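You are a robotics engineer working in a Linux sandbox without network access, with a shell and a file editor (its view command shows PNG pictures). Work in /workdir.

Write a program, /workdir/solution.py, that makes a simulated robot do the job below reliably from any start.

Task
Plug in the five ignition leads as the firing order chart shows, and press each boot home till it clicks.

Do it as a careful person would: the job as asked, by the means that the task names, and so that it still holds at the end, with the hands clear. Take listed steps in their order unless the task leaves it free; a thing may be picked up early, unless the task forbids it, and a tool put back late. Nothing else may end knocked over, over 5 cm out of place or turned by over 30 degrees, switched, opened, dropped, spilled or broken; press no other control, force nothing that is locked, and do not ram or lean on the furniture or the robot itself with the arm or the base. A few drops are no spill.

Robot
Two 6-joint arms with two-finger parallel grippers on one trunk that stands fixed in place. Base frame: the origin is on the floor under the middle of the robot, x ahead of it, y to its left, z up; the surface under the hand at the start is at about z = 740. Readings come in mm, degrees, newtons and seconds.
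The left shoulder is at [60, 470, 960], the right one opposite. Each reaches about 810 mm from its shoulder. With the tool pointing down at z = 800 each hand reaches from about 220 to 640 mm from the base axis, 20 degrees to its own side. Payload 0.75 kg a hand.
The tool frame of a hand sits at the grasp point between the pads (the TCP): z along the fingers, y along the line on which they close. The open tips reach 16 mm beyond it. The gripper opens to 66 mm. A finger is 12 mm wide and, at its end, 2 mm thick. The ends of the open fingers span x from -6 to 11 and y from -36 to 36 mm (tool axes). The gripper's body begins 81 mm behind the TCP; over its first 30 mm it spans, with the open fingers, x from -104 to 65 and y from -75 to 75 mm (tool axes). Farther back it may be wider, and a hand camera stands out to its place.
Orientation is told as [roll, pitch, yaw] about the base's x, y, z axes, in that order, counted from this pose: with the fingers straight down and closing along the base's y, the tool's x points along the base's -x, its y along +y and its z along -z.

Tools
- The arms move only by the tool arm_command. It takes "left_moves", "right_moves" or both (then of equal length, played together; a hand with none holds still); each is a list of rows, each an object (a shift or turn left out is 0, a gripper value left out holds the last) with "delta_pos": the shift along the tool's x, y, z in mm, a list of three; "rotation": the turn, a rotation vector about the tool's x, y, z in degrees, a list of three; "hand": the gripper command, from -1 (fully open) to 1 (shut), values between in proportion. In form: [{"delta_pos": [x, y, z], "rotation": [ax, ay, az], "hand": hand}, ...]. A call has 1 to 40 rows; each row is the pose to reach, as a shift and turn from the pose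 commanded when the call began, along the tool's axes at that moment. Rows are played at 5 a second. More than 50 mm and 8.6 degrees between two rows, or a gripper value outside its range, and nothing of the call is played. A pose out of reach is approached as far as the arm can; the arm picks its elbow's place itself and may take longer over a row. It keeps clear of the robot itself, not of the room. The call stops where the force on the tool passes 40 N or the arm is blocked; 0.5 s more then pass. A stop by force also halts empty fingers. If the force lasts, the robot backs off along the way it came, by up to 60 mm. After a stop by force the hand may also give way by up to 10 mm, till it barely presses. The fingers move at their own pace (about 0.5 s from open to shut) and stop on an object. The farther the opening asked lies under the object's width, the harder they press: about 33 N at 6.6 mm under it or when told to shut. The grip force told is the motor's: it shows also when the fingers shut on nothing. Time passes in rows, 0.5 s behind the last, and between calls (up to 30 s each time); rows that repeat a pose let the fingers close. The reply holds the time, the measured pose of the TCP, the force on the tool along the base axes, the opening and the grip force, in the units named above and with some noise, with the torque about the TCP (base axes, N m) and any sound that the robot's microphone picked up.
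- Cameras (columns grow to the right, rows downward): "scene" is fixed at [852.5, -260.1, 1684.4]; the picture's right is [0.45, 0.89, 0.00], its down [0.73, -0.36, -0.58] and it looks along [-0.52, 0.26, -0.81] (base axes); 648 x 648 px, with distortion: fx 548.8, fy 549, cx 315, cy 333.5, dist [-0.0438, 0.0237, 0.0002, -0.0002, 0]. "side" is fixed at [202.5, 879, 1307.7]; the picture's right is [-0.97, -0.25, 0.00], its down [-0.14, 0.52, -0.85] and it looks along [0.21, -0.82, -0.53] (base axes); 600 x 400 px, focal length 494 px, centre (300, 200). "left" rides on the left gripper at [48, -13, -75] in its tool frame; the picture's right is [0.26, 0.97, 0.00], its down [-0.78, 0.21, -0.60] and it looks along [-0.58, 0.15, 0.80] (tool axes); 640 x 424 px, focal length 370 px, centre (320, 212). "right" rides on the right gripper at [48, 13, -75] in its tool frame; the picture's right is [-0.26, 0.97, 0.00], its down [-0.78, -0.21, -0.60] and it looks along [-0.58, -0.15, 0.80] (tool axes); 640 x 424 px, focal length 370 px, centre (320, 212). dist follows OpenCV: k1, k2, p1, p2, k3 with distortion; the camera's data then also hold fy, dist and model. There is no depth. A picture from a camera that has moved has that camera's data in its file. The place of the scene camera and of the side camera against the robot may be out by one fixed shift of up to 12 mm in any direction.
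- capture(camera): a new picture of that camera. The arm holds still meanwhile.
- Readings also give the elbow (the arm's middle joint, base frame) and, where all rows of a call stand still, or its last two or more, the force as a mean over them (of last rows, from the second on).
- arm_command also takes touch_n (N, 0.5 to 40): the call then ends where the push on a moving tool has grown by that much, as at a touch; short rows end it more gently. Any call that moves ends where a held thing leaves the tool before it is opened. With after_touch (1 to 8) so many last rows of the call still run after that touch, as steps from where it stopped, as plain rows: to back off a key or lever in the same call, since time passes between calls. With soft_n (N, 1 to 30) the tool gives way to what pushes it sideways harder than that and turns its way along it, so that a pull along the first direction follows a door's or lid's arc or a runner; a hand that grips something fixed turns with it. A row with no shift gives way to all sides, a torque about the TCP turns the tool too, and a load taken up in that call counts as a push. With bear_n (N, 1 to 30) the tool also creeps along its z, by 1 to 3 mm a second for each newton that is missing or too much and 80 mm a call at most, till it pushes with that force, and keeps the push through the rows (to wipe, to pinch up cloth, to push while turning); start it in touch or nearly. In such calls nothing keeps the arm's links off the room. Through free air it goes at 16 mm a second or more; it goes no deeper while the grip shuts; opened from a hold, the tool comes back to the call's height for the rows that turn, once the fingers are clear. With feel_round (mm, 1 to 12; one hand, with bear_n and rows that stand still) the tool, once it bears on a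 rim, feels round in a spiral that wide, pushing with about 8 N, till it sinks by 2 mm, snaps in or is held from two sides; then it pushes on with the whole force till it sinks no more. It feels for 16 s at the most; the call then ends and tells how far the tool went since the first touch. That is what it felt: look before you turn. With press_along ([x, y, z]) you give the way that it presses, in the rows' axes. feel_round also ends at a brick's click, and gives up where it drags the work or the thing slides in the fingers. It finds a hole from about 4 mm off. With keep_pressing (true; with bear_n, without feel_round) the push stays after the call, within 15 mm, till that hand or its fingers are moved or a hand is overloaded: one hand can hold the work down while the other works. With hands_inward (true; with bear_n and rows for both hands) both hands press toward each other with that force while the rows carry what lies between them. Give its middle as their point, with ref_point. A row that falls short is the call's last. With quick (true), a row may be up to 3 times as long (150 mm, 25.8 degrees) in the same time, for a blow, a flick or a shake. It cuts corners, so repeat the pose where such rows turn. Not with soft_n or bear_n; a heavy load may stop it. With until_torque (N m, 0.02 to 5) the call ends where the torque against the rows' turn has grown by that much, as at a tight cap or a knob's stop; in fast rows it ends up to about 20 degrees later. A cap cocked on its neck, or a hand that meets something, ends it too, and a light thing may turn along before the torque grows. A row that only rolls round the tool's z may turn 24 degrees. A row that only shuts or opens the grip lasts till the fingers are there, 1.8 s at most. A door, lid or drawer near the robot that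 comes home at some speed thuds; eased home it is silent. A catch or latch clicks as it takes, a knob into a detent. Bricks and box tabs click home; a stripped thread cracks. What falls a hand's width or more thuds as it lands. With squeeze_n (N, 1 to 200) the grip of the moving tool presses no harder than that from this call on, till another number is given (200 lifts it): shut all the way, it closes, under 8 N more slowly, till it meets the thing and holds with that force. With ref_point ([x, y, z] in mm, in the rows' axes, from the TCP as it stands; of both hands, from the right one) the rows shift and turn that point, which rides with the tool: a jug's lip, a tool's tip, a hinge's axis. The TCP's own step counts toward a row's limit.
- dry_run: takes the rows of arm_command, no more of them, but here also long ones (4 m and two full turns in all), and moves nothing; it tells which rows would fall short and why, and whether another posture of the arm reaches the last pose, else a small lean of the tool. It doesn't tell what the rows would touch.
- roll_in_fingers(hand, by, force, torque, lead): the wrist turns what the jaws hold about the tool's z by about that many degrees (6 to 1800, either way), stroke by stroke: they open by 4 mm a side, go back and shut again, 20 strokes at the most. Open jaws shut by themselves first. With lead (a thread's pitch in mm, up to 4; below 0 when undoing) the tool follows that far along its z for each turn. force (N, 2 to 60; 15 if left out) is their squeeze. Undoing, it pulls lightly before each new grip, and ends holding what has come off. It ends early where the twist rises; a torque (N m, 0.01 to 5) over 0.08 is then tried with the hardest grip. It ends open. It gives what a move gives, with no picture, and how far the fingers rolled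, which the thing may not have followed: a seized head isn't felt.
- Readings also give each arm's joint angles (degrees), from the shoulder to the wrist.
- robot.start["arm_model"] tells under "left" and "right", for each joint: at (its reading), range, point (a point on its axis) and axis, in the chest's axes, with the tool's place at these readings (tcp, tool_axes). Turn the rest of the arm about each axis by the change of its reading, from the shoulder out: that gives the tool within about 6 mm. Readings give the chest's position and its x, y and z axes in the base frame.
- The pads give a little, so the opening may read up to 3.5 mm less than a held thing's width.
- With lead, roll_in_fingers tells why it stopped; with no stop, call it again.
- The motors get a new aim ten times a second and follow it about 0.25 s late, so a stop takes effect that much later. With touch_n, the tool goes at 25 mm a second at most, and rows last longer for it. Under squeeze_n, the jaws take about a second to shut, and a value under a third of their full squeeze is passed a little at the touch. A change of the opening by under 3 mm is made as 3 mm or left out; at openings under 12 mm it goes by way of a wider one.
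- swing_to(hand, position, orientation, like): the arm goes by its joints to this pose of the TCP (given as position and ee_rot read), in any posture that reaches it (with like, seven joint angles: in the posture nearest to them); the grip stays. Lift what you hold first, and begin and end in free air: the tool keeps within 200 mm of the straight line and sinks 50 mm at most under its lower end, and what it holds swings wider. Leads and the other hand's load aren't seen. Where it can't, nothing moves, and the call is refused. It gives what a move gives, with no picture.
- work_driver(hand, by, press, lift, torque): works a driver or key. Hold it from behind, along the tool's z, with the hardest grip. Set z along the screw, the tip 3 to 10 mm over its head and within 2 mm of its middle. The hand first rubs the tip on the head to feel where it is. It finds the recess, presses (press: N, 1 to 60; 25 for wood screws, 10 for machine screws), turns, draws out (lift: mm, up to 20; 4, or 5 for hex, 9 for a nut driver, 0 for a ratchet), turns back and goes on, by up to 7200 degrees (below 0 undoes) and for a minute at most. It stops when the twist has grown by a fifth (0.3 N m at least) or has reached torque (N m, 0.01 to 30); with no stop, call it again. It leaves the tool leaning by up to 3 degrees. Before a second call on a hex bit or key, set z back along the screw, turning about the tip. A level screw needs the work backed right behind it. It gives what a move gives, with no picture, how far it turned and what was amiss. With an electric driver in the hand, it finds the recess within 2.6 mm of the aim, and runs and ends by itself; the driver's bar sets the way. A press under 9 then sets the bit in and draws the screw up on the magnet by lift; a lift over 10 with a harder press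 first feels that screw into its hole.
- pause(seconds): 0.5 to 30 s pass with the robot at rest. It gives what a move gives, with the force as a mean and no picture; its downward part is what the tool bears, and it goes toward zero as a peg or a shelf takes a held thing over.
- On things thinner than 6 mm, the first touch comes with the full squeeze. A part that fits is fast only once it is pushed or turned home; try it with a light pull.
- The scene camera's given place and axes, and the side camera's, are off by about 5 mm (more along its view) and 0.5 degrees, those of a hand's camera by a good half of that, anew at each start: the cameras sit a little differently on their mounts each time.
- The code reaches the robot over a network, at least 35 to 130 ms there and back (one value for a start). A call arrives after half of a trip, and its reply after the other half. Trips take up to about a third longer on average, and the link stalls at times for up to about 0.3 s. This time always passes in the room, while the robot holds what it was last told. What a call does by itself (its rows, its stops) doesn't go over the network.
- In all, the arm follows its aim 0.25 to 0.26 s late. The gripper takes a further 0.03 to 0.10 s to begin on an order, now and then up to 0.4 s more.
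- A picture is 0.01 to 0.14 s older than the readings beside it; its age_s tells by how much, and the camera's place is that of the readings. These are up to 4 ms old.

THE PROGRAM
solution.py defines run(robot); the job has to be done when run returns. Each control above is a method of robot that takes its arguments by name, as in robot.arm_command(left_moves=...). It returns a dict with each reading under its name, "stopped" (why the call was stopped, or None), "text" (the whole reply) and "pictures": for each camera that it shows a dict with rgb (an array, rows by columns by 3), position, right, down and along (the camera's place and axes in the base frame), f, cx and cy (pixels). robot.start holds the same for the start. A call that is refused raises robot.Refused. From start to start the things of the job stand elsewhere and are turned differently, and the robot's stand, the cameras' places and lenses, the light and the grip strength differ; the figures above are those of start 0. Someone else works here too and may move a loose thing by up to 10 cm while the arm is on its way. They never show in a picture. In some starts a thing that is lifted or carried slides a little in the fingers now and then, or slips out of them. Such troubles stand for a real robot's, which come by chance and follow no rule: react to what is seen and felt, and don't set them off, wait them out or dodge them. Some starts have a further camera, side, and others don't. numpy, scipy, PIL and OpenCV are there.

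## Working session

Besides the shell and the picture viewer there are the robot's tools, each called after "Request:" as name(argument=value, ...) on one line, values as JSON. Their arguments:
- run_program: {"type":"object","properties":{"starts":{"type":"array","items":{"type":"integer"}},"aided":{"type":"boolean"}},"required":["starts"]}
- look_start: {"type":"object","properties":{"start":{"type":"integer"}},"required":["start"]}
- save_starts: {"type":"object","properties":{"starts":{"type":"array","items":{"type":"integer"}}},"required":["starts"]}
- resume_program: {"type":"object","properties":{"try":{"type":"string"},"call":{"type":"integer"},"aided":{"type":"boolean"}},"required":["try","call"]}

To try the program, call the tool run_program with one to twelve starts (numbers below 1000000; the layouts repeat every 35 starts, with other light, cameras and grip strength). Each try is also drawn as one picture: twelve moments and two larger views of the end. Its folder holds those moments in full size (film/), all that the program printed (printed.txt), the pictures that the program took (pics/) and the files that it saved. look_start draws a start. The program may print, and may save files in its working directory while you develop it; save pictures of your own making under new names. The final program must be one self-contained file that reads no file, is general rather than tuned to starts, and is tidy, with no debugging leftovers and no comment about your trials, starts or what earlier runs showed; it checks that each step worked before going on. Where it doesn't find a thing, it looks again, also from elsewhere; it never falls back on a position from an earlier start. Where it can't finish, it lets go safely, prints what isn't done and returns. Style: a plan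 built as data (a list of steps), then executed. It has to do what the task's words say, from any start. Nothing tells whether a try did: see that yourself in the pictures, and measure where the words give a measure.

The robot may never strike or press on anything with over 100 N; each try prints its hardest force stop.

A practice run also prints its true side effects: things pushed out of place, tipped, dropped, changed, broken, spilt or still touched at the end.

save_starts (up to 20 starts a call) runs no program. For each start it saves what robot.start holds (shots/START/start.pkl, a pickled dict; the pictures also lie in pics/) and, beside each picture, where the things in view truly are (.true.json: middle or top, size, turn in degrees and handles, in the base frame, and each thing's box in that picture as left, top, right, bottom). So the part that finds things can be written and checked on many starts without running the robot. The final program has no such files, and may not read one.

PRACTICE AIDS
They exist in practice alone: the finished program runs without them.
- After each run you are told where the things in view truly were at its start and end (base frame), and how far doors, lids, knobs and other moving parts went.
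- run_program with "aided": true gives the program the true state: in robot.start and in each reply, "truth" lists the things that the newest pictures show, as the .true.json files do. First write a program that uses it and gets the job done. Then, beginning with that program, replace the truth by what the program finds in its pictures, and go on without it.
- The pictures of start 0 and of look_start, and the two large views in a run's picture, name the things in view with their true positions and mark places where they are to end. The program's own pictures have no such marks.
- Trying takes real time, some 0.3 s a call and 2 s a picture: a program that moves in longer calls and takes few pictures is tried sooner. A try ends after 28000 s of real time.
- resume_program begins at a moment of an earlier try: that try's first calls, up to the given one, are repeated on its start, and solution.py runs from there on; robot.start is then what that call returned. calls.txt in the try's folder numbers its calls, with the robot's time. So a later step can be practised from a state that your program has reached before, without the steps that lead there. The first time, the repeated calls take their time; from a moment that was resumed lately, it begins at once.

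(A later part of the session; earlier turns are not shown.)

```bash
cd /workdir; wc -l src/*; cat src/f_job.py
```

```text
   124 src/a_geom.py
   225 src/b_shapes.py
   373 src/c_view.py
   326 src/d_arm.py
   218 src/e_room.py
   870 src/f_job.py
     4 src/z_dev.py
  2140 total
# -------------------------------------------------------------------- the job

# heading (toward the arm's own side), lean, camera distance
BEARING_VIEWS = ((-45, 5, 290), (-100, 5, 250), (-90, 40, 260), (-45, 30, 215), (5, 45, 235), (25, 5, 230),
                 (-30, -25, 220))
# Where the cameras look for loose boots: beside the engine, in front of it and farther out.
BESIDE = {"left": [(-50, 210), (-50, 340), (-50, 460)], "right": [(-50, -330), (-50, -460), (-50, -580)]}
IN_FRONT = {"left": [(-130, 100), (-140, 270), (-130, -30)], "right": [(-130, -200), (-140, -390), (-130, -70)]}
FARTHER = {"left": [(110, 280), (110, 420), (20, 30)], "right": [(110, -400), (110, -540), (20, -130)]}
SEARCH = {colour: {name: first[name] + second[name] + FARTHER[name] for name in FARTHER}
          for colour, first, second in (("red", BESIDE, IN_FRONT), ("black", IN_FRONT, BESIDE))}
# About where the other boot hangs when this one is held: ahead of, left of and above the hand.
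HANG = {LONG: (90, 0, -215), SHORT: (105, 0, -305), BLACK: (180, 0, -175)}
# Views of a hanging boot: heading (toward the other hand), lean, distance, how far off the boot may be.
WIDE_VIEWS = ((80, 40, 320, 150), (105, 40, 320, 150), (55, 40, 320, 150), (80, 25, 420, 200))
NEAR_VIEWS = ((60, 42, 220, 60), (105, 42, 220, 60), (82, 58, 220, 60), (125, 35, 220, 60), (40, 35, 220, 60))
MOST_LAG = 46  # how far a pulling hand may trail its command; much more, and the robot takes the arm for blocked


def find_engine(pictures):
    """The base frame's pose in the engine's frame, from the fixed cameras."""
    found = [seek_engine_on_table(pictures[name]) for name in ("scene", "side") if name in pictures]
    found = [T for T, fit in sorted(found, key=lambda pair: -pair[1].count) if fit.share > 0.3 and fit.count > 150]
    if not found:
        return None
    place = np.mean([T for T in found if norm(T[:2, 3] - found[0][:2, 3]) < 50], axis=0)
    return inverse(pose(turn(Z * heading_of(place[:3, 0])), [*place[:2, 3], TABLE_Z]))


def free_flanks(view, boot, frame):
    """How far from a lying boot's axis there is nothing but table, on its narrower side."""
    offsets = np.arange(boot.radius + 2, 25)
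    points = np.array([[[side * u, 0, h] for side in (1, -1) for h in range(-22, 0, 3)] for u in offsets])
    pixels = view.project(apply(frame, points))
    taken = (view.sample(pixels, view.colours["red"]) > 0.5) & view.shows(pixels)
    return offsets[np.argmax(np.r_[taken.sum(1)[:-1] > 1, True])]


def shows_whole(view, place):
    """Whether nothing hides any of the red lead that lies at this place."""
    patches = ndimage.label(ndimage.binary_dilation(view.colours["red"] > 0.5, iterations=4))[0]
    column, row = np.clip(view.project(place).astype(int), 0, np.array(patches.shape[::-1]) - 1)
    return view.shows(np.argwhere(patches == patches[row, column])[:, ::-1]).all()


class Grasp(namedtuple("Grasp", "angle roll bite opening")):
    """A way to take a boot: its angle to the fingers, the hand's roll about it, how deep and wide the jaws go."""

    @property
    def hold(self):
        return hold_for(self.angle, self.bite)

    def tool(self, frame, back=0):
        """The tool's pose at a boot with this frame, or this far short of it."""
        return frame @ nudge([0, 0, self.roll, 0, 0, 0]) @ shifted(inverse(self.hold), back * Y)

    def unlike(self, other):
        return np.abs(np.subtract(self, other)) @ [1, 0.5, 4, 0.3]


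Side = namedtuple("Side", "rating frame grasp")


class Job:
    def __init__(self, robot):
        self.robot, self.random = robot, np.random.default_rng(0)
        self.arms, self.order, self.lead, self.seated, self.ends = [], [], None, {}, {}
        self.empty, self.failed, self.joins, self.views = Counter(), [], 0, []
        self.chart, self.chart_touched, self.tugs, self.drawn = None, False, [], None

    @property
    def done(self):
        return [lead for lead in LEADS if all(socket in self.seated for socket in lead.sockets)]

    def clicked(self, socket):
        return socket in self.seated and not self.seated[socket].stop_short

    # Getting about

    @property
    def solids(self):
        return [solid for socket, end in self.seated.items() for solid in seated_solids(end.boot, socket)]

    @property
    def anchor(self):
        """Where a lead that is plugged in at one end is fast."""
        sockets = self.lead.sockets if self.lead else ()
        return next((SOCKETS[socket] + 60 * Z for socket in sockets if socket in self.seated), None)

    def room(self, arms, cables=()):
        return Room(arms, self.solids, [*map(arch_of, self.done), *cables], self.anchor, self.lead and self.lead.length)

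    def travel(self, arms, choices, cables=(), tries=120):
        """Go through free air to the first choice (a goal for each arm) that can be reached; gives it, or None."""
        room = self.room(arms, cables)
        for goals in choices:
            route = room.route(goals, self.random, tries)
            if route:
                for arm in arms:
                    arm.way_out = None
                move(arms, route)
                for arm in arms:
                    if not arm.in_step:
                        arm.swing(arm.aim)
                return goals
        return None

    def try_to_go(self, arm, goals, cables=(), tries=120):
        reached = self.travel([arm], ([goal] for goal in goals), cables, tries)
        return reached and reached[0]

    def go(self, arm, goals, cables=()):
        goal = self.try_to_go(arm, goals, cables)
        if goal is None:
            raise Trouble(f"the {arm.name} arm finds no free way")
        return goal

    @staticmethod
    def parking(arm):
        return pose(DOWN, apply(arm.base, arm.links.points[1]) + [270, -40 * arm.side, 70])

    def park(self, arm):
        if norm(arm.tool[:3, 3] - self.parking(arm)[:3, 3]) > 80:
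            self.go(arm, [shifted(self.parking(arm), Z * up) for up in (0, 50)])

    def clear_hands(self):
        """Open each hand that holds no boot, draw it back the way it came and park it."""
        for arm in self.arms:
            if not arm.boot:
                if not arm.opening:
                    arm.grip(RELEASE)
                if arm.way_out is not None:
                    way_out, arm.way_out = arm.way_out, None
                    arm.move(way_out)
                self.park(arm)

    # Getting ready

    def find_bearings(self):
        pictures = self.robot.start["pictures"]
        base = find_engine(pictures)
        if base is None:
            base = find_engine(self.robot.capture(camera="scene")["pictures"])
        if base is None:
            raise Trouble("the engine is not to be seen")
        self.arms = [Arm(self.robot, name, base) for name in ("left", "right")]
        self.arms[0].other, self.arms[1].other = self.arms[::-1]
        for arm in self.arms:
            arm.swing(arm.posture(self.parking(arm)))

    def calibrate(self, side):
        """Look at the engine from several sides to learn an arm's errors."""
        arm, target, hues = self.arms[side], np.array([30, (10, -95)[side], 65]), []
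        for heading, lean, distance in BEARING_VIEWS:
            goals = (arm.aimed(leaning(arm.side * heading, lean + more), target, distance) for more in range(0, 45, 5))
            if self.try_to_go(arm, (goal for goal in goals if goal[2, 3] > 150), tries=12) is not None:
                arm.rest()
                if not arm.sightings:
                    arm.measure_mount()
                view = arm.look()
                known = len(arm.sightings) > 3
                fit = fit_engine(view, view.pose, (6, 4, 3, 2)) if known else seek_engine_from_hand(view)
                note("cal", arm.name, heading, lean, gap(view.pose, fit.pose), round(fit.count), round(fit.share, 2))
                if fit.share > 0.33 and fit.count > 70:
                    arm.learn(fit)
                    view.pose = fit.pose
                    hues.append(view.table_hues())
                    self.views.append(view)
        self.park(arm)
        if len(arm.sightings) < 4:
            raise Trouble(f"the {arm.name} hand's camera does not find the engine")
        arm.tan = np.median(np.concatenate(hues), axis=0)

    def find_chart(self):
        """Find the chart in the views of the engine, or else in new ones from above."""
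        for _ in range(2):
            views = self.views or [self.survey(arm, (170, 160 * arm.side - 60)) for arm in self.arms]
            views, self.views = [view for view in views if view], []
            for view in views:
                view.cover(block(*HEAD, 400))
            chart, share = seek_chart(views) if views else (None, 0)
            note("chart", chart[:3, 3], heading_of(chart[:3, 0]), share)
            if share > (0.12 if self.chart_touched else 0.2):
                self.chart = chart
                return
        if self.chart_touched:
            raise Trouble("the chart is no longer to be seen")
        print("the chart is not to be seen")

    def choose_order(self):
        self.order = [(lead, ends) for lead, ends in arrange(self.arms, LEADS, []) if ends]
        note("order", [[(e.arm.name, e.socket, e.heading, e.angle) for e in ends] for _, ends in self.order])

    # Picking a lead up

    def spot(self, view, boot, ways, near=None, within=np.inf):
        """Loose boots in a picture."""
        def allowed(points):
            close = norm(points - near) < within if near is not None else True
            return close & (points[:, 2] > -15) & ~hidden(points + 2 * Z, view.eye, ENGINE.solids + self.solids)

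        return [sighting for sighting in spot_boots(view, boot, ways, allowed)
                if least_distance(ENGINE.solids + self.solids, sighting.middle[None]) > 0]

    def spot_again(self, view, boot, frame, within):
        """The best sighting of a boot that was seen about here before."""
        place, found = apply(frame, -10 * Z), [sight_boot(view, boot, frame, [6, 10, 1, 8, 8, 8], 5)]
        if found[0].score < 0.7:
            found += self.spot(view, boot, ANY_WAY, place, within)
        best = max(found, key=lambda s: s.score - norm(s.middle - place) / within / 3)
        note("refind", gap(frame, best.pose), [round(float(s.score), 2) for s in found])
        return best

    def survey(self, arm, target):
        """Look down on a part of the table; gives None if the arm cannot."""
        out = heading_of(np.subtract(target, apply(arm.base, arm.links.points[1])[:2]))
        goals = (arm.aimed(leaning(out * share, lean), [*target, 5], distance, 10)
                 for distance in (380, 450) for lean in (-22, -10, 0, 10, 25) for share in (0.3, 1))
        self.park(arm.other)
        arm.opening = OPEN
        return None if self.try_to_go(arm, goals, tries=30) is None else arm.look()

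    def grasps(self, end, frame, liked):
        """The ways to take a boot that lies on something, those most like the given one first."""
        arm, middle = end.arm, apply(frame, -10 * Z)
        room, solids, floor = self.room([arm]), self.solids + [arm.slab], min(0, middle[2] - end.boot.radius)
        choices = product({*(end.angle + np.array([0, 3, 7, 12, 20])), 80, 90},
                          {side * roll for side in (1, -1) for roll in (0, 8, 12, 16, 20, 25, 30, 40, 50, 75)},
                          (BITE, 6.5, 5, 3.8, 2.8), {liked.opening, 2 * end.boot.radius + 5.5})
        tried, cramped = set(), []
        for grasp in sorted((Grasp(*choice) for choice in choices), key=liked.unlike):
            key = grasp._replace(bite=0)
            if key in tried:
                continue
            tool, above = grasp.tool(frame), grasp.tool(frame, 75)
            hand = apply(tool, hand_points(2 * round(grasp.opening / 2), arm.side))
            if furniture_distance(hand, floor) > 0.4:
                tried.add(key)
                body = hand[norm(hand - tool[:3, 3]) > 45]
                if min(furniture_distance(body, floor), least_distance(solids, hand)) > 6:
                    ease, path = arm.follow([above, tool], arm.posture(above))
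                    if ease > 0 and room.margins(path[:1]).min() > -15:
                        resting, moving = (arm.slab_gap(arm.command_for(path[-1], way), grasp.opening)
                                           for way in (0, np.sign(path[-1] - path[-2])))
                        if min(resting, moving) > 2:
                            yield grasp
                        elif resting > 0:
                            cramped.append((-min(resting, moving), grasp))
        yield from (grasp for _, grasp in sorted(cramped))

    def failures_at(self, place):
        return sum(norm(place - other) < 20 for other in self.failed)

    def merit(self, end, view, sighting):
        """How good a boot is to pick up (0 to 1)."""
        best = Grasp(end.angle, 0, BITE, 28)
        grasp = next(self.grasps(end, sighting.pose, best), None)
        if grasp is None:
            return 0
        return (ramp(sighting.score, 0, 0.55) * (0.3 + 0.7 * ramp(free_flanks(view, end.boot, sighting.pose), 11, 18))
                * (1 - 0.6 * ramp(best.unlike(grasp), 0, 45)) * 0.4 ** self.failures_at(sighting.middle))

    def choose_boot(self, ends):
        """Look over the table for a handy boot; failing one, for any of this kind of lead that a hand can take."""
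        colour, rated, views = ends[0].boot.colour, [(0, None, None)], []

        def rate(end, view, ways, worth):
            found = [(worth * self.merit(end, view, seen), end, seen) for seen in self.spot(view, end.boot, ways)]
            note("survey", end.arm.name, end.boot.pin, [(round(m, 2), round(s.score, 2), s.middle) for m, _, s in found])
            rated.extend(found)
            rated.sort(key=lambda choice: -choice[0])
            return bool(found)

        places = [(end, place) for places in zip(*(SEARCH[colour][end.arm.name] for end in ends[::-1]))
                  for end, place in zip(ends[::-1], places)]
        for k, (end, place) in enumerate(sorted(places, key=lambda choice: self.empty[colour, choice[1]])):
            view = self.survey(end.arm, place)
            self.empty[colour, place] += view is None or not rate(end, view, LYING, 1)
            views += [(end.arm, view)] if view else []
            if rated[0][0] > max(0.9 - 0.12 * k, 0.15):
                return rated[0][1:]
        for (arm, view), end in product(views, ends):
            rate(end._replace(arm=arm), view, ANY_WAY, 0.8 if end.arm is arm else 0.4)
        if rated[0][1] is None:
            raise Trouble(f"no {colour} boot lies within reach")
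        return rated[0][1:]

    def fetch(self, lead, ends):
        """Pick up a lead of this kind; one that only the wrong hand can take is laid down elsewhere first."""
< truncated lines 298-589 >
... round(heading_of(-o[1][:3, 1])), o[2].angle) for o in rated[:3]])
        return rated

    def bring_round(self, end):
        """Have the other hand shift and turn the lead till its hanging boot is handy; gives sightings and sides."""
        arm, holder, meeting = end.arm, end.arm.other, self.meeting(end.arm.other)
        sightings = self.sight_hanging(arm, end.boot, meeting, WIDE_VIEWS, 0.45)
        for attempt in range(5):
            if not sightings:
                raise Trouble("the hanging boot is not to be seen")
            frame, cable, held = crossed(sightings), trace_cable(sightings), holder.tool
            sure, place, rated = attempt and len(sightings) == 2, apply(frame, -10 * Z), []
            sides = self.sides_to_take(end, frame, cable, held) if sure else []
            now = sides[0].rating if sides else -1
            note("hang offset", turn(-Z * facing(held)) @ (place - held[:3, 3]))
            for yaw in (0, 25, -25, 50, -50, 75, -75, 100, -100):
                if now > 0.7 or rated and rated[-1][0] > 0.8:
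                    break
                motion = pose(turn(Z * yaw), meeting - turn(Z * yaw) @ place)
                rated += [(side.rating - abs(yaw) / 600, motion @ held)
                          for side in self.sides_to_take(end, motion @ frame, apply(motion, cable), motion @ held)[:1]]
            best = max([now] + [rating for rating, _ in rated])
            if now > max(best - 0.1 * attempt, 0.1):
                return sightings, cable, sides[:6]
            if sure and best <= 0.1:
                break
            self.try_to_go(holder, [goal for _, goal in sorted(rated, key=lambda choice: -choice[0])], tries=30)
            holder.rest(1.5)
            sightings = self.sight_hanging(arm, end.boot, apply(holder.tool @ inverse(held), place), NEAR_VIEWS, np.inf)
        raise Trouble("the hanging boot does not come handy")

    def take(self, end):
        """Take the boot that hangs from the other hand."""
        arm, boot = end.arm, end.boot
        arm.opening = OPEN
        sightings, cable, sides = self.bring_round(end)
        goals, frame = [side.grasp.tool(side.frame, 70) for side in sides], sides[0].frame
        arm.opening = sides[0].grasp.opening
        arm.way_out = self.go(arm, goals, [cable, self.hanging_cable(arm.other, boot, frame), apply(frame, [boot.tip])])
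        _, frame, grasp = next(side for side, goal in zip(sides, goals) if goal is arm.way_out)
        for back in (30, 0):
            near = self.spot_again(arm.look(), boot, frame, 25)
            if near.score > 0.7 and norm(near.middle - apply(frame, -10 * Z)) > 4:
                sightings = [near]
            elif near.score > 0.4:
                sightings.append(near)
            seen = crossed(sightings)
            frame = boot_pose(seen[:3, 3], seen[:3, 2], frame[:3, 1])
            arm.settle(grasp.tool(frame, back), 1.5)
        for _ in range(2):
            near = self.spot_again(arm.look(), boot, frame, 25)
            if near.score < 0.4 or gap(frame, near.pose)[4] > -3.5:
                break
            # The gripper's motor has met the cable and pushes the boot away.
            grasp = grasp._replace(angle=grasp.angle + 4)
            arm.settle(grasp.tool(frame), 1.5)
        self.close(end, grasp.hold)
        arm.way_out = None

    def join(self, ends):
        """Get the lead's other end into the free hand."""
        held, free = sorted(ends, key=lambda end: not end.arm.boot)
        self.joins += 1
        if self.joins > 3:
            self.let_go(held.arm)
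            raise Trouble("the lead has to be picked up anew")
        self.lift(held.arm)
        if self.joins > 1:
            self.shake(held.arm)
        self.present(held.arm, (15, -15, 35)[self.joins - 1])
        self.take(free)

    # Plugging in

    def ways_in(self, end):
        """The best ways to plug in a boot as the hand now holds it; lets go if there is none."""
        arm, ways = end.arm, []
        steepest = 77 if arm.other.boot else 180  # a boot that the other hand can hold up again is not kept askew
        if self.measure_hold(arm) and bite_of(arm.hold) > 2.5 and angle_between(arm.hold[:3, 2], Z) < steepest:
            for stop_short in (0, 20) if end.boot is LONG else (0,):
                ways = ways or ranked((Way(end._replace(heading=end.heading + more, stop_short=stop_short), arm.hold)
                                       for more in (0, 4, -4, 8, -8, 16, -16, 30, -30)), self.done)
        note("ways", end.socket, [(w.end.heading, w.end.stop_short, round(w.rating(self.done), 2)) for w in ways[:3]],
             angle_between(arm.hold[:3, 2], Z), bite_of(arm.hold), inverse(arm.hold)[2, 3])
        if not ways:
            self.let_go(arm)
            raise Trouble(f"the boot sat badly in the {arm.name} hand")
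        return sorted(ways, key=lambda way: abs(way.end.heading - end.heading) / 60 - way.rating(self.done))[:3]

    def approach(self, ends):
        """Bring the held boots near their sockets."""
        ends = sorted(ends, key=lambda end: -end.arm.tool[2, 3])
        arms = [end.arm for end in ends]
        for ways in zip(*((ways * 3)[:3] for ways in map(self.ways_in, ends))):
            if self.travel(arms, [[socket_poses(way.end, way.end.arm.hold)[0] for way in ways]], tries=300):
                self.ends.update({way.end.arm: way.end for way in ways})
                return
        if len(arms) == 2:
            self.let_go(arms[0])
        raise Trouble("the boots cannot be brought to their sockets")

    def sight_socket(self, end):
        """From just over the socket, check the hold and see how far the socket is from where it should be."""
        arm, boot, before = end.arm, end.boot, end.arm.hold
        arm.settle(socket_poses(end, arm.hold)[1], 2)
        view = self.measure_hold(arm)
        if view is None or (np.abs(gap(before, arm.hold)) > [4, 4, 90, 4, 4, 4]).any():
            raise Trouble(f"the boot has slid in the {arm.name} hand")
        frame = arm.tool @ arm.hold
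        view.cover(apply(frame, boot.outline(apply(inverse(frame), view.eye))[0]), 3)
        fit = fit_engine(view, view.pose, (8, 5, 3, 2, 2), 5)
        shift = apply(view.pose @ inverse(fit.pose), SOCKETS[end.socket]) - SOCKETS[end.socket]
        note("engine", gap(view.pose, fit.pose), round(fit.count), round(fit.share, 2), shift)
        return shift if fit.share > 0.25 and fit.count > 25 and norm(shift) < 6 else np.zeros(3)

    def press(self, end, mouth):
        """Push the boot in at this place till it clicks or goes no deeper; gives where its tip has got to."""
        arm, boot, tip = end.arm, end.boot, apply(end.arm.hold, end.boot.tip)
        over = standing(mouth + Z * boot.pin, end.heading) @ inverse(arm.hold)
        if apply(arm.tool, tip)[2] > mouth[2]:
            arm.settle(shifted(over, 4 * Z), 0.7, tip)
            for _ in range(3):  # a plugged cable may push the hand aside
                aside = (apply(arm.tool, tip) - mouth) * [1, 1, 0]
                if 1.5 < norm(aside) < 12:
                    over = shifted(over, -0.8 * aside)
                    arm.move(shifted(over, 4 * Z))
        force, depth = 1, (mouth - apply(arm.tool, tip))[2]
        while "snap" not in arm.heard:
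            if force > 38 or force > 9 and depth < 0.6 or force > 17 and depth < 2.5:
                break
            if end.stop_short and depth > boot.pin - end.stop_short - 3:
                break
            arm.push(shifted(over, -Z * min(depth + 4, boot.pin + 1)), tip, -force * Z)
            before, depth = depth, (mouth - apply(arm.tool, tip))[2]
            note(f"   push {force}", apply(arm.tool, tip) - mouth, arm.force)
            force += 4 * (depth < before + 1.5)
        return apply(arm.tool, tip)

    def plug(self, arm):
        """Plug in the boot that this hand holds; after a miss, try the likeliest place that is left."""
        end, misses = self.ends[arm], []
        ahead, socket = turn(Z * end.heading), SOCKETS[end.socket]
        offsets = np.mgrid[-6:6.1:0.5, -4:4.1:0.5, 0:1].reshape(3, -1).T
        offsets = offsets[np.argsort(norm(offsets * [1, 1.4, 0]))] @ ahead.T
        arm.heard = ""
        try:
            for _ in range(8):
                mouth = socket + self.sight_socket(end) - 1.0 * ahead[:, 0]
                if end.boot is LONG and Way(end, arm.hold).rating(self.done) < 0.05:
                    end = end._replace(stop_short=20)
                offset = next((c for c in offsets if all(norm((c - miss)[:2]) > 2.2 for miss in misses)), offsets[0])
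                stop = self.press(end, mouth + offset) - mouth
                note("pressed", end.socket, offset, stop, ahead.T @ stop, arm.heard)
                if "snap" in arm.heard or stop[2] < -FIRM:
                    return
                arm.move(shifted(arm.tool, Z * (8 - stop[2])))
                misses.append(stop)
            raise Trouble(f"the boot does not find {end.socket}")
        finally:
            self.withdraw(end)

    def withdraw(self, end):
        """Leave a boot that stands in its socket, and note how far it is short of home; lift any other."""
        arm, clicked = end.arm, "snap" in end.arm.heard
        depth = SOCKETS[end.socket][2] - apply(arm.tool @ arm.hold, end.boot.tip)[2]
        if clicked or depth > FIRM:
            self.seated[end.socket] = end._replace(stop_short=0 if clicked else max(end.boot.pin - depth, 1))
            arm.boot, arm.way_out = None, shifted(arm.tool, 45 * turn(Z * end.heading) @ -X + 25 * Z)
            # A light push keeps a short boot from being lifted by a hand that lies on a plugged cable.
            push = apply(arm.hold, end.boot.tip), arm.hold[:3, 2] * (0 if end.boot is LONG else 8)
            arm.play([arm.command_for(arm.q, push=push)] * 2)
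            self.clear_hands()
        else:
            self.seated.pop(end.socket, None)
            arm.move(shifted(arm.tool, Z * max(0, 25 + depth)))

    def take_standing(self, end):
        """Close the hand round a boot that stands in its socket."""
        arm, hold, up = end.arm, hold_for(end.angle, BITE), self.seated[end.socket].stop_short
        arm.opening, arm.heard = RELEASE, ""
        arm.way_out = self.go(arm, [socket_poses(end._replace(stop_short=up), hold)[3]])
        view = arm.look()
        frames = [standing(SOCKETS[end.socket] + Z * (up + more), end.heading) for more in (0, -4, 4, 8)]
        fit = max((fit_boot(view, end.boot, frame, [1, 1, 1, 1.5, 1.5, 3]) for frame in frames), key=lambda f: f.count)
        seen = fit.share > 0.25
        note("standing", up, gap(frames[0], fit.pose), round(fit.count), round(fit.share, 2))
        arm.settle((standing(fit.pose[:3, 3], end.heading) if seen else frames[0]) @ inverse(hold), 1)
        try:
            self.close(end, hold)
        except Trouble:
            if not seen:
                del self.seated[end.socket]
            raise

    def press_home(self, end):
        """If a boot has not clicked yet, take it anew and press it on."""
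        if self.clicked(end.socket):
            return
        if end.socket not in self.seated:
            raise Trouble(f"the boot does not stand in {end.socket}")
        self.take_standing(end)
        try:
            self.press(end, np.r_[apply(end.arm.tool @ end.arm.hold, end.boot.tip)[:2], SOCKETS[end.socket][2]])
        finally:
            self.withdraw(end)
        if not self.clicked(end.socket):
            raise Trouble(f"the boot does not click in {end.socket}")

    def unplug(self, end):
        """Draw a boot out again, so that its lead can be held up anew."""
        self.take_standing(end)
        arm, start = end.arm, end.arm.tool
        try:
            for force in range(4, 38, 3):
                arm.push(shifted(start, 2 * Z), apply(arm.hold, end.boot.tip), force * Z)
                if "pop" in arm.heard or arm.tool[2, 3] > start[2, 3] + 10:
                    break
        finally:
            if "pop" in arm.heard:
                del self.seated[end.socket]
            else:
                arm.boot = None
        if not arm.boot:
            raise Trouble(f"the boot does not come out of {end.socket}")
        arm.move(shifted(start, Z * (end.boot.pin + 45)))
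        self.try_to_go(arm, (shifted(start, Z * up) for up in (460, 390, 320)))

    # The plan

    def steps_for(self, lead, ends):
        """The steps that are left for one lead, as things stand."""
        loose = [end for end in ends if end.socket not in self.seated]
        held = [end for end in loose if end.arm.boot and lead is self.lead]
        steps = [(self.press_home, end) for end in ends if end not in loose]
        if len(loose) == 1 and not held:
            steps.append((self.unplug, next(end for end in ends if end not in loose)))
            loose = ends
        elif loose and not held:
            steps.append((self.fetch, lead, ends))
        if len(held) < len(loose):
            steps.append((self.join, ends))
        if loose:
            steps.append((self.approach, loose))
        for end in loose:
            steps += [(self.plug, end.arm), (self.press_home, end)]
        return [Step(lead.name, step[0], step[1:]) for step in steps]

    def plan(self, given_up):
        """All the steps that are left."""
        steps = [Step("the hands", self.clear_hands, ())]
        steps += [Step("the hands", self.let_go, (arm,))
                  for arm in self.arms if arm.boot and self.lead.name in given_up]
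        for lead, ends in self.order:
            if lead.name not in given_up:
                steps += self.steps_for(lead, ends)
        return steps


Step = namedtuple("Step", "topic action arguments")
PATIENCE = 12  # how often one topic may go wrong


def execute(steps):
    """Run steps in turn; gives the topic of one that went wrong, or None."""
    for step in steps:
        note("==", step.topic, step.action.__name__)
        try:
            step.action(*step.arguments)
        except (Trouble, ValueError, LookupError, cv2.error) as trouble:
            print(f"{step.topic}: {trouble}")
            return step.topic
    return None


def run(robot):
    job = Job(robot)
    preparation = [Step("the engine", job.find_bearings, ()), Step("the left arm", job.calibrate, (0,)),
                   Step("the right arm", job.calibrate, (1,)), Step("the chart", job.find_chart, ()),
                   Step("the order", job.choose_order, ())]
    if all(any(execute([step]) is None for _ in range(3)) for step in preparation):
        setbacks = Counter()
        while setbacks["the hands"] < PATIENCE:
            topic = execute(job.plan([topic for topic in setbacks if setbacks[topic] >= PATIENCE]))
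            if topic is None:
                break
            setbacks[topic] += 1
    missing = [socket for socket in SOCKETS if not job.clicked(socket)]
    print("Not plugged in: " + ", ".join(missing) if missing else "All five leads are plugged in.")
```

```bash
cd /workdir; sed -n 296,592p src/f_job.py
```

```text
                self.failed.append(sighting.middle)
                continue
            end, sighting = pinched or (end, sighting)
            try:
                self.pick(end, sighting.pose)
                if pinched:
                    self.draw_out(end.arm)
                else:
                    end.arm.move(end.arm.way_out)
            except Trouble:
                self.failed.append(sighting.middle)
                raise
            if any(end.arm is right.arm and end.boot is right.boot for right in ends):
                self.ends[end.arm] = next(right for right in ends if right.arm is end.arm)
                return
            self.let_go(end.arm)
        raise Trouble("the lead does not come to lie handy")

    def pick(self, end, frame):
        """Close the hand round a boot that lies here."""
        arm, boot, grasp = end.arm, end.boot, Grasp(end.angle, 0, BITE, 34)
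        self.park(arm.other)
        for height, within in ((75, 60), (28, 20), (0, 0)):
            grasp = next(self.grasps(end, frame, grasp._replace(bite=BITE)), None)
            if grasp is None:
                raise Trouble("there is no room to take the boot")
            arm.opening = 34 if height == 75 else grasp.opening
            if height == 75 or norm(gap(arm.tool, grasp.tool(frame))[:3]) > 20:
                self.go(arm, [grasp.tool(frame, 75)])
            arm.way_out = grasp.tool(frame, 75)
            if height < 75:
                arm.settle(grasp.tool(frame, height), 1.5 if height or grasp.bite > 5 else 0.7)
            if height:
                view = arm.look()
                seen = self.spot_again(view, boot, frame, within)
                if seen.score < 0.3:
                    raise Trouble("the boot is no longer where it was")
                frame = boot_pose(seen.pose[:3, 3], seen.pose[:3, 2])
            if height == 75:
                opening = np.clip(2 * free_flanks(view, boot, frame) - 7, 2 * boot.radius + 5.5, 34)
                grasp = Grasp(end.angle, 0, BITE, opening)
        note("grasp", grasp)
        self.close(end, grasp.hold)

    # Freeing a lead from under the chart

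    def chart_corner(self, arm):
        return apply(self.chart, CHART_HALF * arm.side * Y)

    def board_edge(self, arm):
        """Points just before the lower edge of the chart's board, where it stands out beside the engine."""
        points = np.array([apply(self.chart, (CHART_HALF - inward) * arm.side * Y) - ahead * X
                           for inward in range(0, 110, 2) for ahead in (2, 5, 8)])
        return points[(points[:, 1] < PLATE.low[1]) | (points[:, 1] > PLATE.high[1])]

    def cable_at_board(self, arm, sighting):
        """Whether a cable near this boot runs in under the chart's board, where it would carry the chart along."""
        if self.chart_touched:
            self.find_chart()
        elif self.chart is None or (norm(self.board_edge(arm) - apply(sighting.pose, -190 * Z)) > 110).all():
            return False
        if len(self.tugs) > 1 and norm(self.chart_corner(arm) - self.tugs[0]) < 4:
            return False  # the chart has not followed the lead
        view, points = self.survey(arm, self.chart_corner(arm)[:2] - [30, 0]) or sighting.view, self.board_edge(arm)
        pixels = view.project(points)
        seen = view.shows(pixels) & ~hidden(points, view.eye, ENGINE.solids + self.solids)
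        note("pinch", seen.sum(), view.sample(pixels, view.colours["red"]) @ seen)
        return view.sample(pixels, view.colours["red"]) @ seen > 2

    def pinched_boot(self, ends, end, sighting):
        """This lead's outer boot if it is pinched; drawn by the inner one, it would hook round the board's corner."""
        arm, place, other = end.arm, sighting.middle, next(other for other in ends if other.boot is not end.boot)
        if not self.cable_at_board(arm, sighting):
            return None
        above = self.survey(arm, place[:2] + [0, 40 * arm.side]) or sighting.view
        boots = [(other._replace(arm=arm), seen) for view in (sighting.view, above)
                 for seen in self.spot(view, other.boot, LYING, place, 75) if norm(seen.middle - place) < 68]
        above.cover(block(*HEAD, 400))
        above.cover(apply(self.chart, block((0, -CHART_HALF, 0), (0, CHART_HALF, 120), 40)), 8)
        note("outer", shows_whole(above, place), [(s.middle, s.score, shows_whole(above, s.middle)) for _, s in boots])
        if shows_whole(above, place):
            return None
        if self.drawn:
            return self.drawn_boot(ends, arm) or (end, sighting)
        return max([(end, sighting)] + [choice for choice in boots if not shows_whole(above, choice[1].middle)],
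                   key=lambda choice: arm.side * choice[1].middle[1] + 20 * choice[1].score)

    def drawn_boot(self, ends, arm):
        """The boot that has been drawn at before, if it still lies about where it was left."""
        boot, place = self.drawn
        view, end = self.survey(arm, place[:2]), next(end for end in ends if end.boot is boot)
        found = self.spot(view, boot, LYING, place, 120) if view else []
        note("drawn boot", place, [(s.middle, s.score) for s in found])
        return found and (end._replace(arm=arm), max(found, key=lambda sighting: sighting.score))

    def hold_chart(self, arm):
        """Press on the chart's top edge with the side of the fingers; tells whether the arm gets there."""
        shoulder, point, arm.opening = apply(arm.base, arm.links.points[1]), np.array([12, 0, 2]), 6
        for inward, lean in product((100, 70, 45, 25, 15, 9), range(75, 91)):
            place = apply(self.chart, [1.5, arm.side * (CHART_HALF - inward), CHART_HEIGHT])
            axes = leaning(heading_of(place - shoulder), lean)
            tool = pose(axes, place - axes @ point)
            starts = [pose(leaning(facing(tool), lean - back / 8), apply(tool, -back * Z) + 40 * Z)
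                      for back in (70, 100, 140)]
            if arm.posture(tool) is not None and self.try_to_go(arm, starts) is not None:
                break
        else:
            return False
        arm.way_out = arm.tool
        move([arm], [[pose(leaning(facing(tool), lean + up / 13), tool[:3, 3] + [-up / 8, 0, up])] for up in (25, 4)])
        for force in (3, 10, *range(20, 51, 6)):
            arm.push(tool, point, force * (0.2 * arm.side * Y - Z))
            note("chart held", inward, lean, arm.tool[:3, 3] - tool[:3, 3], arm.force)
            if arm.tool[2, 3] < tool[2, 3] - 8:
                raise Trouble(f"the {arm.name} hand has missed the chart's edge")
            if arm.force[2] > 21:
                break
        return True

    @staticmethod
    def pull(arm, way, corner):
        """Pull steadily away from the chart's corner, and wait for the cable wherever the hand lags far behind."""
        waits = 0
        for T, in sweep([[T] for T in way], 8, 10):
            arm.push(T, np.zeros(3), unit(T[:3, 3] - corner))
            while norm(gap(arm.tool, T)[3:]) > MOST_LAG and waits < 40:
                arm.rest(3)
                waits += 1
            lag = norm(gap(arm.tool, T)[3:])
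            note("drawn", waits, arm.tool[:3, 3], round(lag), arm.force, arm.other.tool[:3, 3], arm.other.force)
            if lag > MOST_LAG or arm.other.force[2] < 10:
                break
            if lag < 10 and norm(T[:3, 3] - corner) > 320:
                return
        raise Trouble("the lead does not come out from under the chart")

    def draw_out(self, arm):
        """Draw the held lead out sideways from under the chart's board, while the other hand holds the chart."""
        corner, back, self.chart_touched = self.chart_corner(arm), None, True
        ways = ([shifted(arm.tool, 15 * (X + Z))]
                + [pose(leaning(-arm.side * heading, lean), corner + [-0.5 * out, arm.side * out, 15 + up])
                   for out in (170, 390)]
                for lean, up in ((-35, 10), (-25, 25), (-10, 38), (5, 45)) for heading in (70, 40))
        way = next((way for way in ways if arm.follow([arm.tool, *way], arm.q)[0] > 3), None)
        try:
            if way is None or not self.hold_chart(arm.other):
                # A cable that merely touches the board is clear of it after a short tug.
                if len(self.tugs) < 2 and not self.drawn:
                    self.tugs.append(corner)
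                    arm.move(shifted(arm.tool, [-20, 0, 3]))
                raise Trouble("the lead lies against the chart, and the chart cannot be held")
            self.drawn, back = (arm.boot, way[1][:3, 3] * [1, 1, 0]), way[1]
            move([arm], [[T] for T in way[:2]])
            self.pull(arm, way[1:], corner)
            self.lift(arm)
        except Trouble:
            with suppress(Trouble):
                arm.move(back if arm.boot and back is not None else arm.tool)
            arm.way_out = shifted(arm.tool, 70 * Z)
            arm.grip(RELEASE)
            raise
        finally:
            if back is not None:
                arm.other.move(shifted(arm.other.tool, 12 * Z))
        self.clear_hands()

    def close(self, end, hold):
        arm, opening = end.arm, end.arm.opening
        arm.grip(0)
        note("width", arm.width)
        if not 2 * end.boot.radius - 4.5 < arm.width < 2 * end.boot.radius + 1.5:
            arm.grip(opening)
            raise Trouble(f"the {arm.name} hand did not close on the boot alone")
        arm.boot, arm.hold, self.ends[arm], self.joins = end.boot, hold, end, 0

    def measure_hold(self, arm):
        """See how the boot sits in the fingers; gives the picture, or None if the boot is not made out."""
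        view, boot, frame = arm.look(), arm.boot, arm.tool @ arm.hold
        guesses = np.array([frame @ nudge([pivot, 0, 0, 0, bite, slide]) for pivot in range(-40, 41, 8)
                            for bite in range(-9, 10, 3) for slide in range(-18, 19, 3)])
        scores = likeness(view, boot, guesses[:, :3, 3], guesses[:, :3, 2])
        doubt = [5, 2, 1, 1, 2.5, 4]
        fits = [fit_boot(view, boot, guess, doubt) for guess in [frame, *guesses[np.argsort(-scores)[:5]]]]
        best = fit_boot(view, boot, max(fits, key=lambda fit: fit.count).pose, doubt, 1)
        note("hold", arm.name, gap(frame, best.pose), round(best.share, 2), [round(f.count) for f in fits], arm.width)
        if best.share < 0.33 or arm.width < 2 * boot.radius - 5.5:
            return None
        arm.hold = squared_hold(inverse(arm.tool) @ best.pose)
        return view

    def lay_down(self, arm):
        """Lower the held boot beside the engine, or as near the table as its cable allows."""
        anchor = arm.other.tool[:3, 3] if arm.other.boot else self.anchor
        if anchor is None:
            self.lift(arm)
            lean, heading = min(angle_between(arm.hold[:3, 2], Z) - 90, 0), 10 * arm.side
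            over = self.try_to_go(arm, (pose(leaning(heading, 15), [x, 335 * arm.side - 65, 380]) for x in (-50, -10)))
            goals = [pose(leaning(heading, lean * share), [*over[:2, 3], 28]) for share in (0.7, 0) if over is not None]
        else:
            goals = [pose(leaning(-arm.side * heading, 15), [self.meeting(arm)[0], anchor[1] + arm.side * out, up])
                     for up in (45, 90, 140, 190) for out in (170, 120, 220) for heading in (30, 60)]
        self.try_to_go(arm, goals, tries=20)

    def let_go(self, arm):
        """Lay the held boot down; the hand opens even if it is stopped on its way."""
        self.empty.clear()
        try:
            self.lay_down(arm)
        finally:
            note("let go", arm.tool[:3, 3])
            arm.way_out = arm.tool @ nudge([0, 0, 0, 0, 0, -50])
            arm.grip(OPEN - 16)
        self.clear_hands()

    # Taking the other end

    @staticmethod
    def meeting(holder):
        """Where the second hand takes a boot that hangs from this one."""
        return np.array([-120, holder.base[1, 3] + 20 * holder.side, 135])

    def lift(self, arm):
        """Raise the held lead till it hangs free."""
        if arm.tool[2, 3] < 300:
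            self.try_to_go(arm, (shifted(arm.tool, Z * up) for up in (290, 220, 150)), tries=1)
            heading, place = facing(arm.tool), [*arm.tool[:2, 3], 380]
            self.try_to_go(arm, (pose(leaning(heading, lean), place) for lean in (15, 30, 45)))

    def shake(self, arm):
        """Tip the hand every way, so that a boot that is caught on it drops free."""
        start = shifted(arm.tool, 50 * Z)
        for tip in (-50 * Y, 65 * X, -65 * X, 50 * Y):
            self.try_to_go(arm, (start @ pose(turn(share * tip), 0) for share in (1, 0.7, 0.4)), tries=1)

    def present(self, arm, lean):
        """Hold the lead up so that its other boot hangs about at the meeting place."""
        lean += max(angle_between(arm.hold[:3, 2], Z) - 60, 0)
        self.go(arm, (pose(leaning(heading, lean + more), self.meeting(arm) - turn(Z * heading) @ HANG[arm.boot])
                      for more in (0, 10, 20) for heading in -arm.side * np.array([55, 70, 85])))
        arm.rest(1)

    def hanging_cable(self, holder, boot, frame):
        return cable_between((holder.boot, holder.tool @ holder.hold), (boot, frame), self.lead.length)

    def sight_hanging(self, arm, boot, place, views, enough):
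        """Look at a hanging boot from side after side, till two sightings agree or one scores enough."""
        cable, seen = self.hanging_cable(arm.other, boot, standing(place)), []
        for heading, lean, distance, within in views:
            goals = [arm.aimed(leaning(-arm.side * heading, lean + more), place, distance, 10) for more in (0, 10, -10)]
            goals = [T for T in goals if cKDTree(cable).query(apply(T, hand_points(66, arm.side)))[0].min() > 45]
            if self.try_to_go(arm, goals, [cable], tries=40) is not None:
                found = [s for s in self.spot(arm.look(), boot, HANGING, place, within) if s.middle[2] > 35]
                note("hang", [(round(f.score, 2), f.middle, f.pose[:3, 2]) for f in found])
                pairs = [pair for pair in product(seen, found) if agree(*pair)]
                if pairs:
                    return list(max(pairs, key=lambda pair: pair[0].score + pair[1].score))
                seen = sorted(seen + found, key=lambda sighting: -sighting.score)
                if seen and seen[0].score > enough:
                    break
        return seen[:1]

    def sides_to_take(self, end, frame, cable, held):
        """Rate the ways to take a boot that hangs by this cable from a hand with the pose held; the best come first."""
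        arm, first = end.arm, max(end.angle, 53)
        room, holding, rated = self.room([arm, arm.other]), arm.other.posture(held), []
        for roll in range(0, 360, 10) if holding is not None else ():
            rolled = frame @ nudge([0, 0, roll, 0, 0, 0])
            for angle in range(first, 62 if end.boot is LONG else 72, 7):
                grasp = Grasp(angle, 0, BITE + 1.5, 50)
                # The gripper's body would push a cable aside that bows toward it.
                rubs = sum(least_distance([MOTOR, RAIL], apply(inverse(grasp.tool(rolled, back)), cable)) < 5
                           for back in range(-10, 71, 5))
                before, tool = grasp.tool(rolled, 70), grasp.tool(rolled)
                ease, path = arm.follow([before, tool], arm.posture(before)) if rubs < 6 else (-1, [])
                if ease > 0:
                    fixed, arches, holder, _, apart, _ = np.min([room.margins([path[k], holding]) for k in (0, -1)], 0)
                    behind = (tool - held)[:3, 3] @ turn(Z * facing(tool)) @ X  # how far the holder stands behind
                    spare = min(ease / 25, min(fixed, holder, apart) / 25 + 0.6, 1)
                    flaws = (0.13 * rubs + (angle - first) / (25 if end.boot is LONG else 60)
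                             + 0.5 * ramp(behind, 30, 130) + 0.5 * ramp(-arches, 0, 35)
                             + abs(facing(tool) + 75 * arm.side) / 400)
                    rated += [Side(spare - flaws, rolled, grasp)] * int(spare > 0)
                if not rubs:
                    break
        rated.sort(key=lambda side: -side.rating)
        note("sides", round(facing(held)), [(round(o[0], 2), round(heading_of(-o[1][:3, 1])), o[2].angle) for o in rated[:3]])
        return rated

    def bring_round(self, end):
        """Have the other hand shift and turn the lead till its hanging boot is handy; gives sightings and sides."""
        arm, holder, meeting = end.arm, end.arm.other, self.meeting(end.arm.other)
        sightings = self.sight_hanging(arm, end.boot, meeting, WIDE_VIEWS, 0.45)
        for attempt in range(5):
            if not sightings:
                raise Trouble("the hanging boot is not to be seen")
            frame, cable, held = crossed(sightings), trace_cable(sightings), holder.tool
            sure, place, rated = attempt and len(sightings) == 2, apply(frame, -10 * Z), []
```

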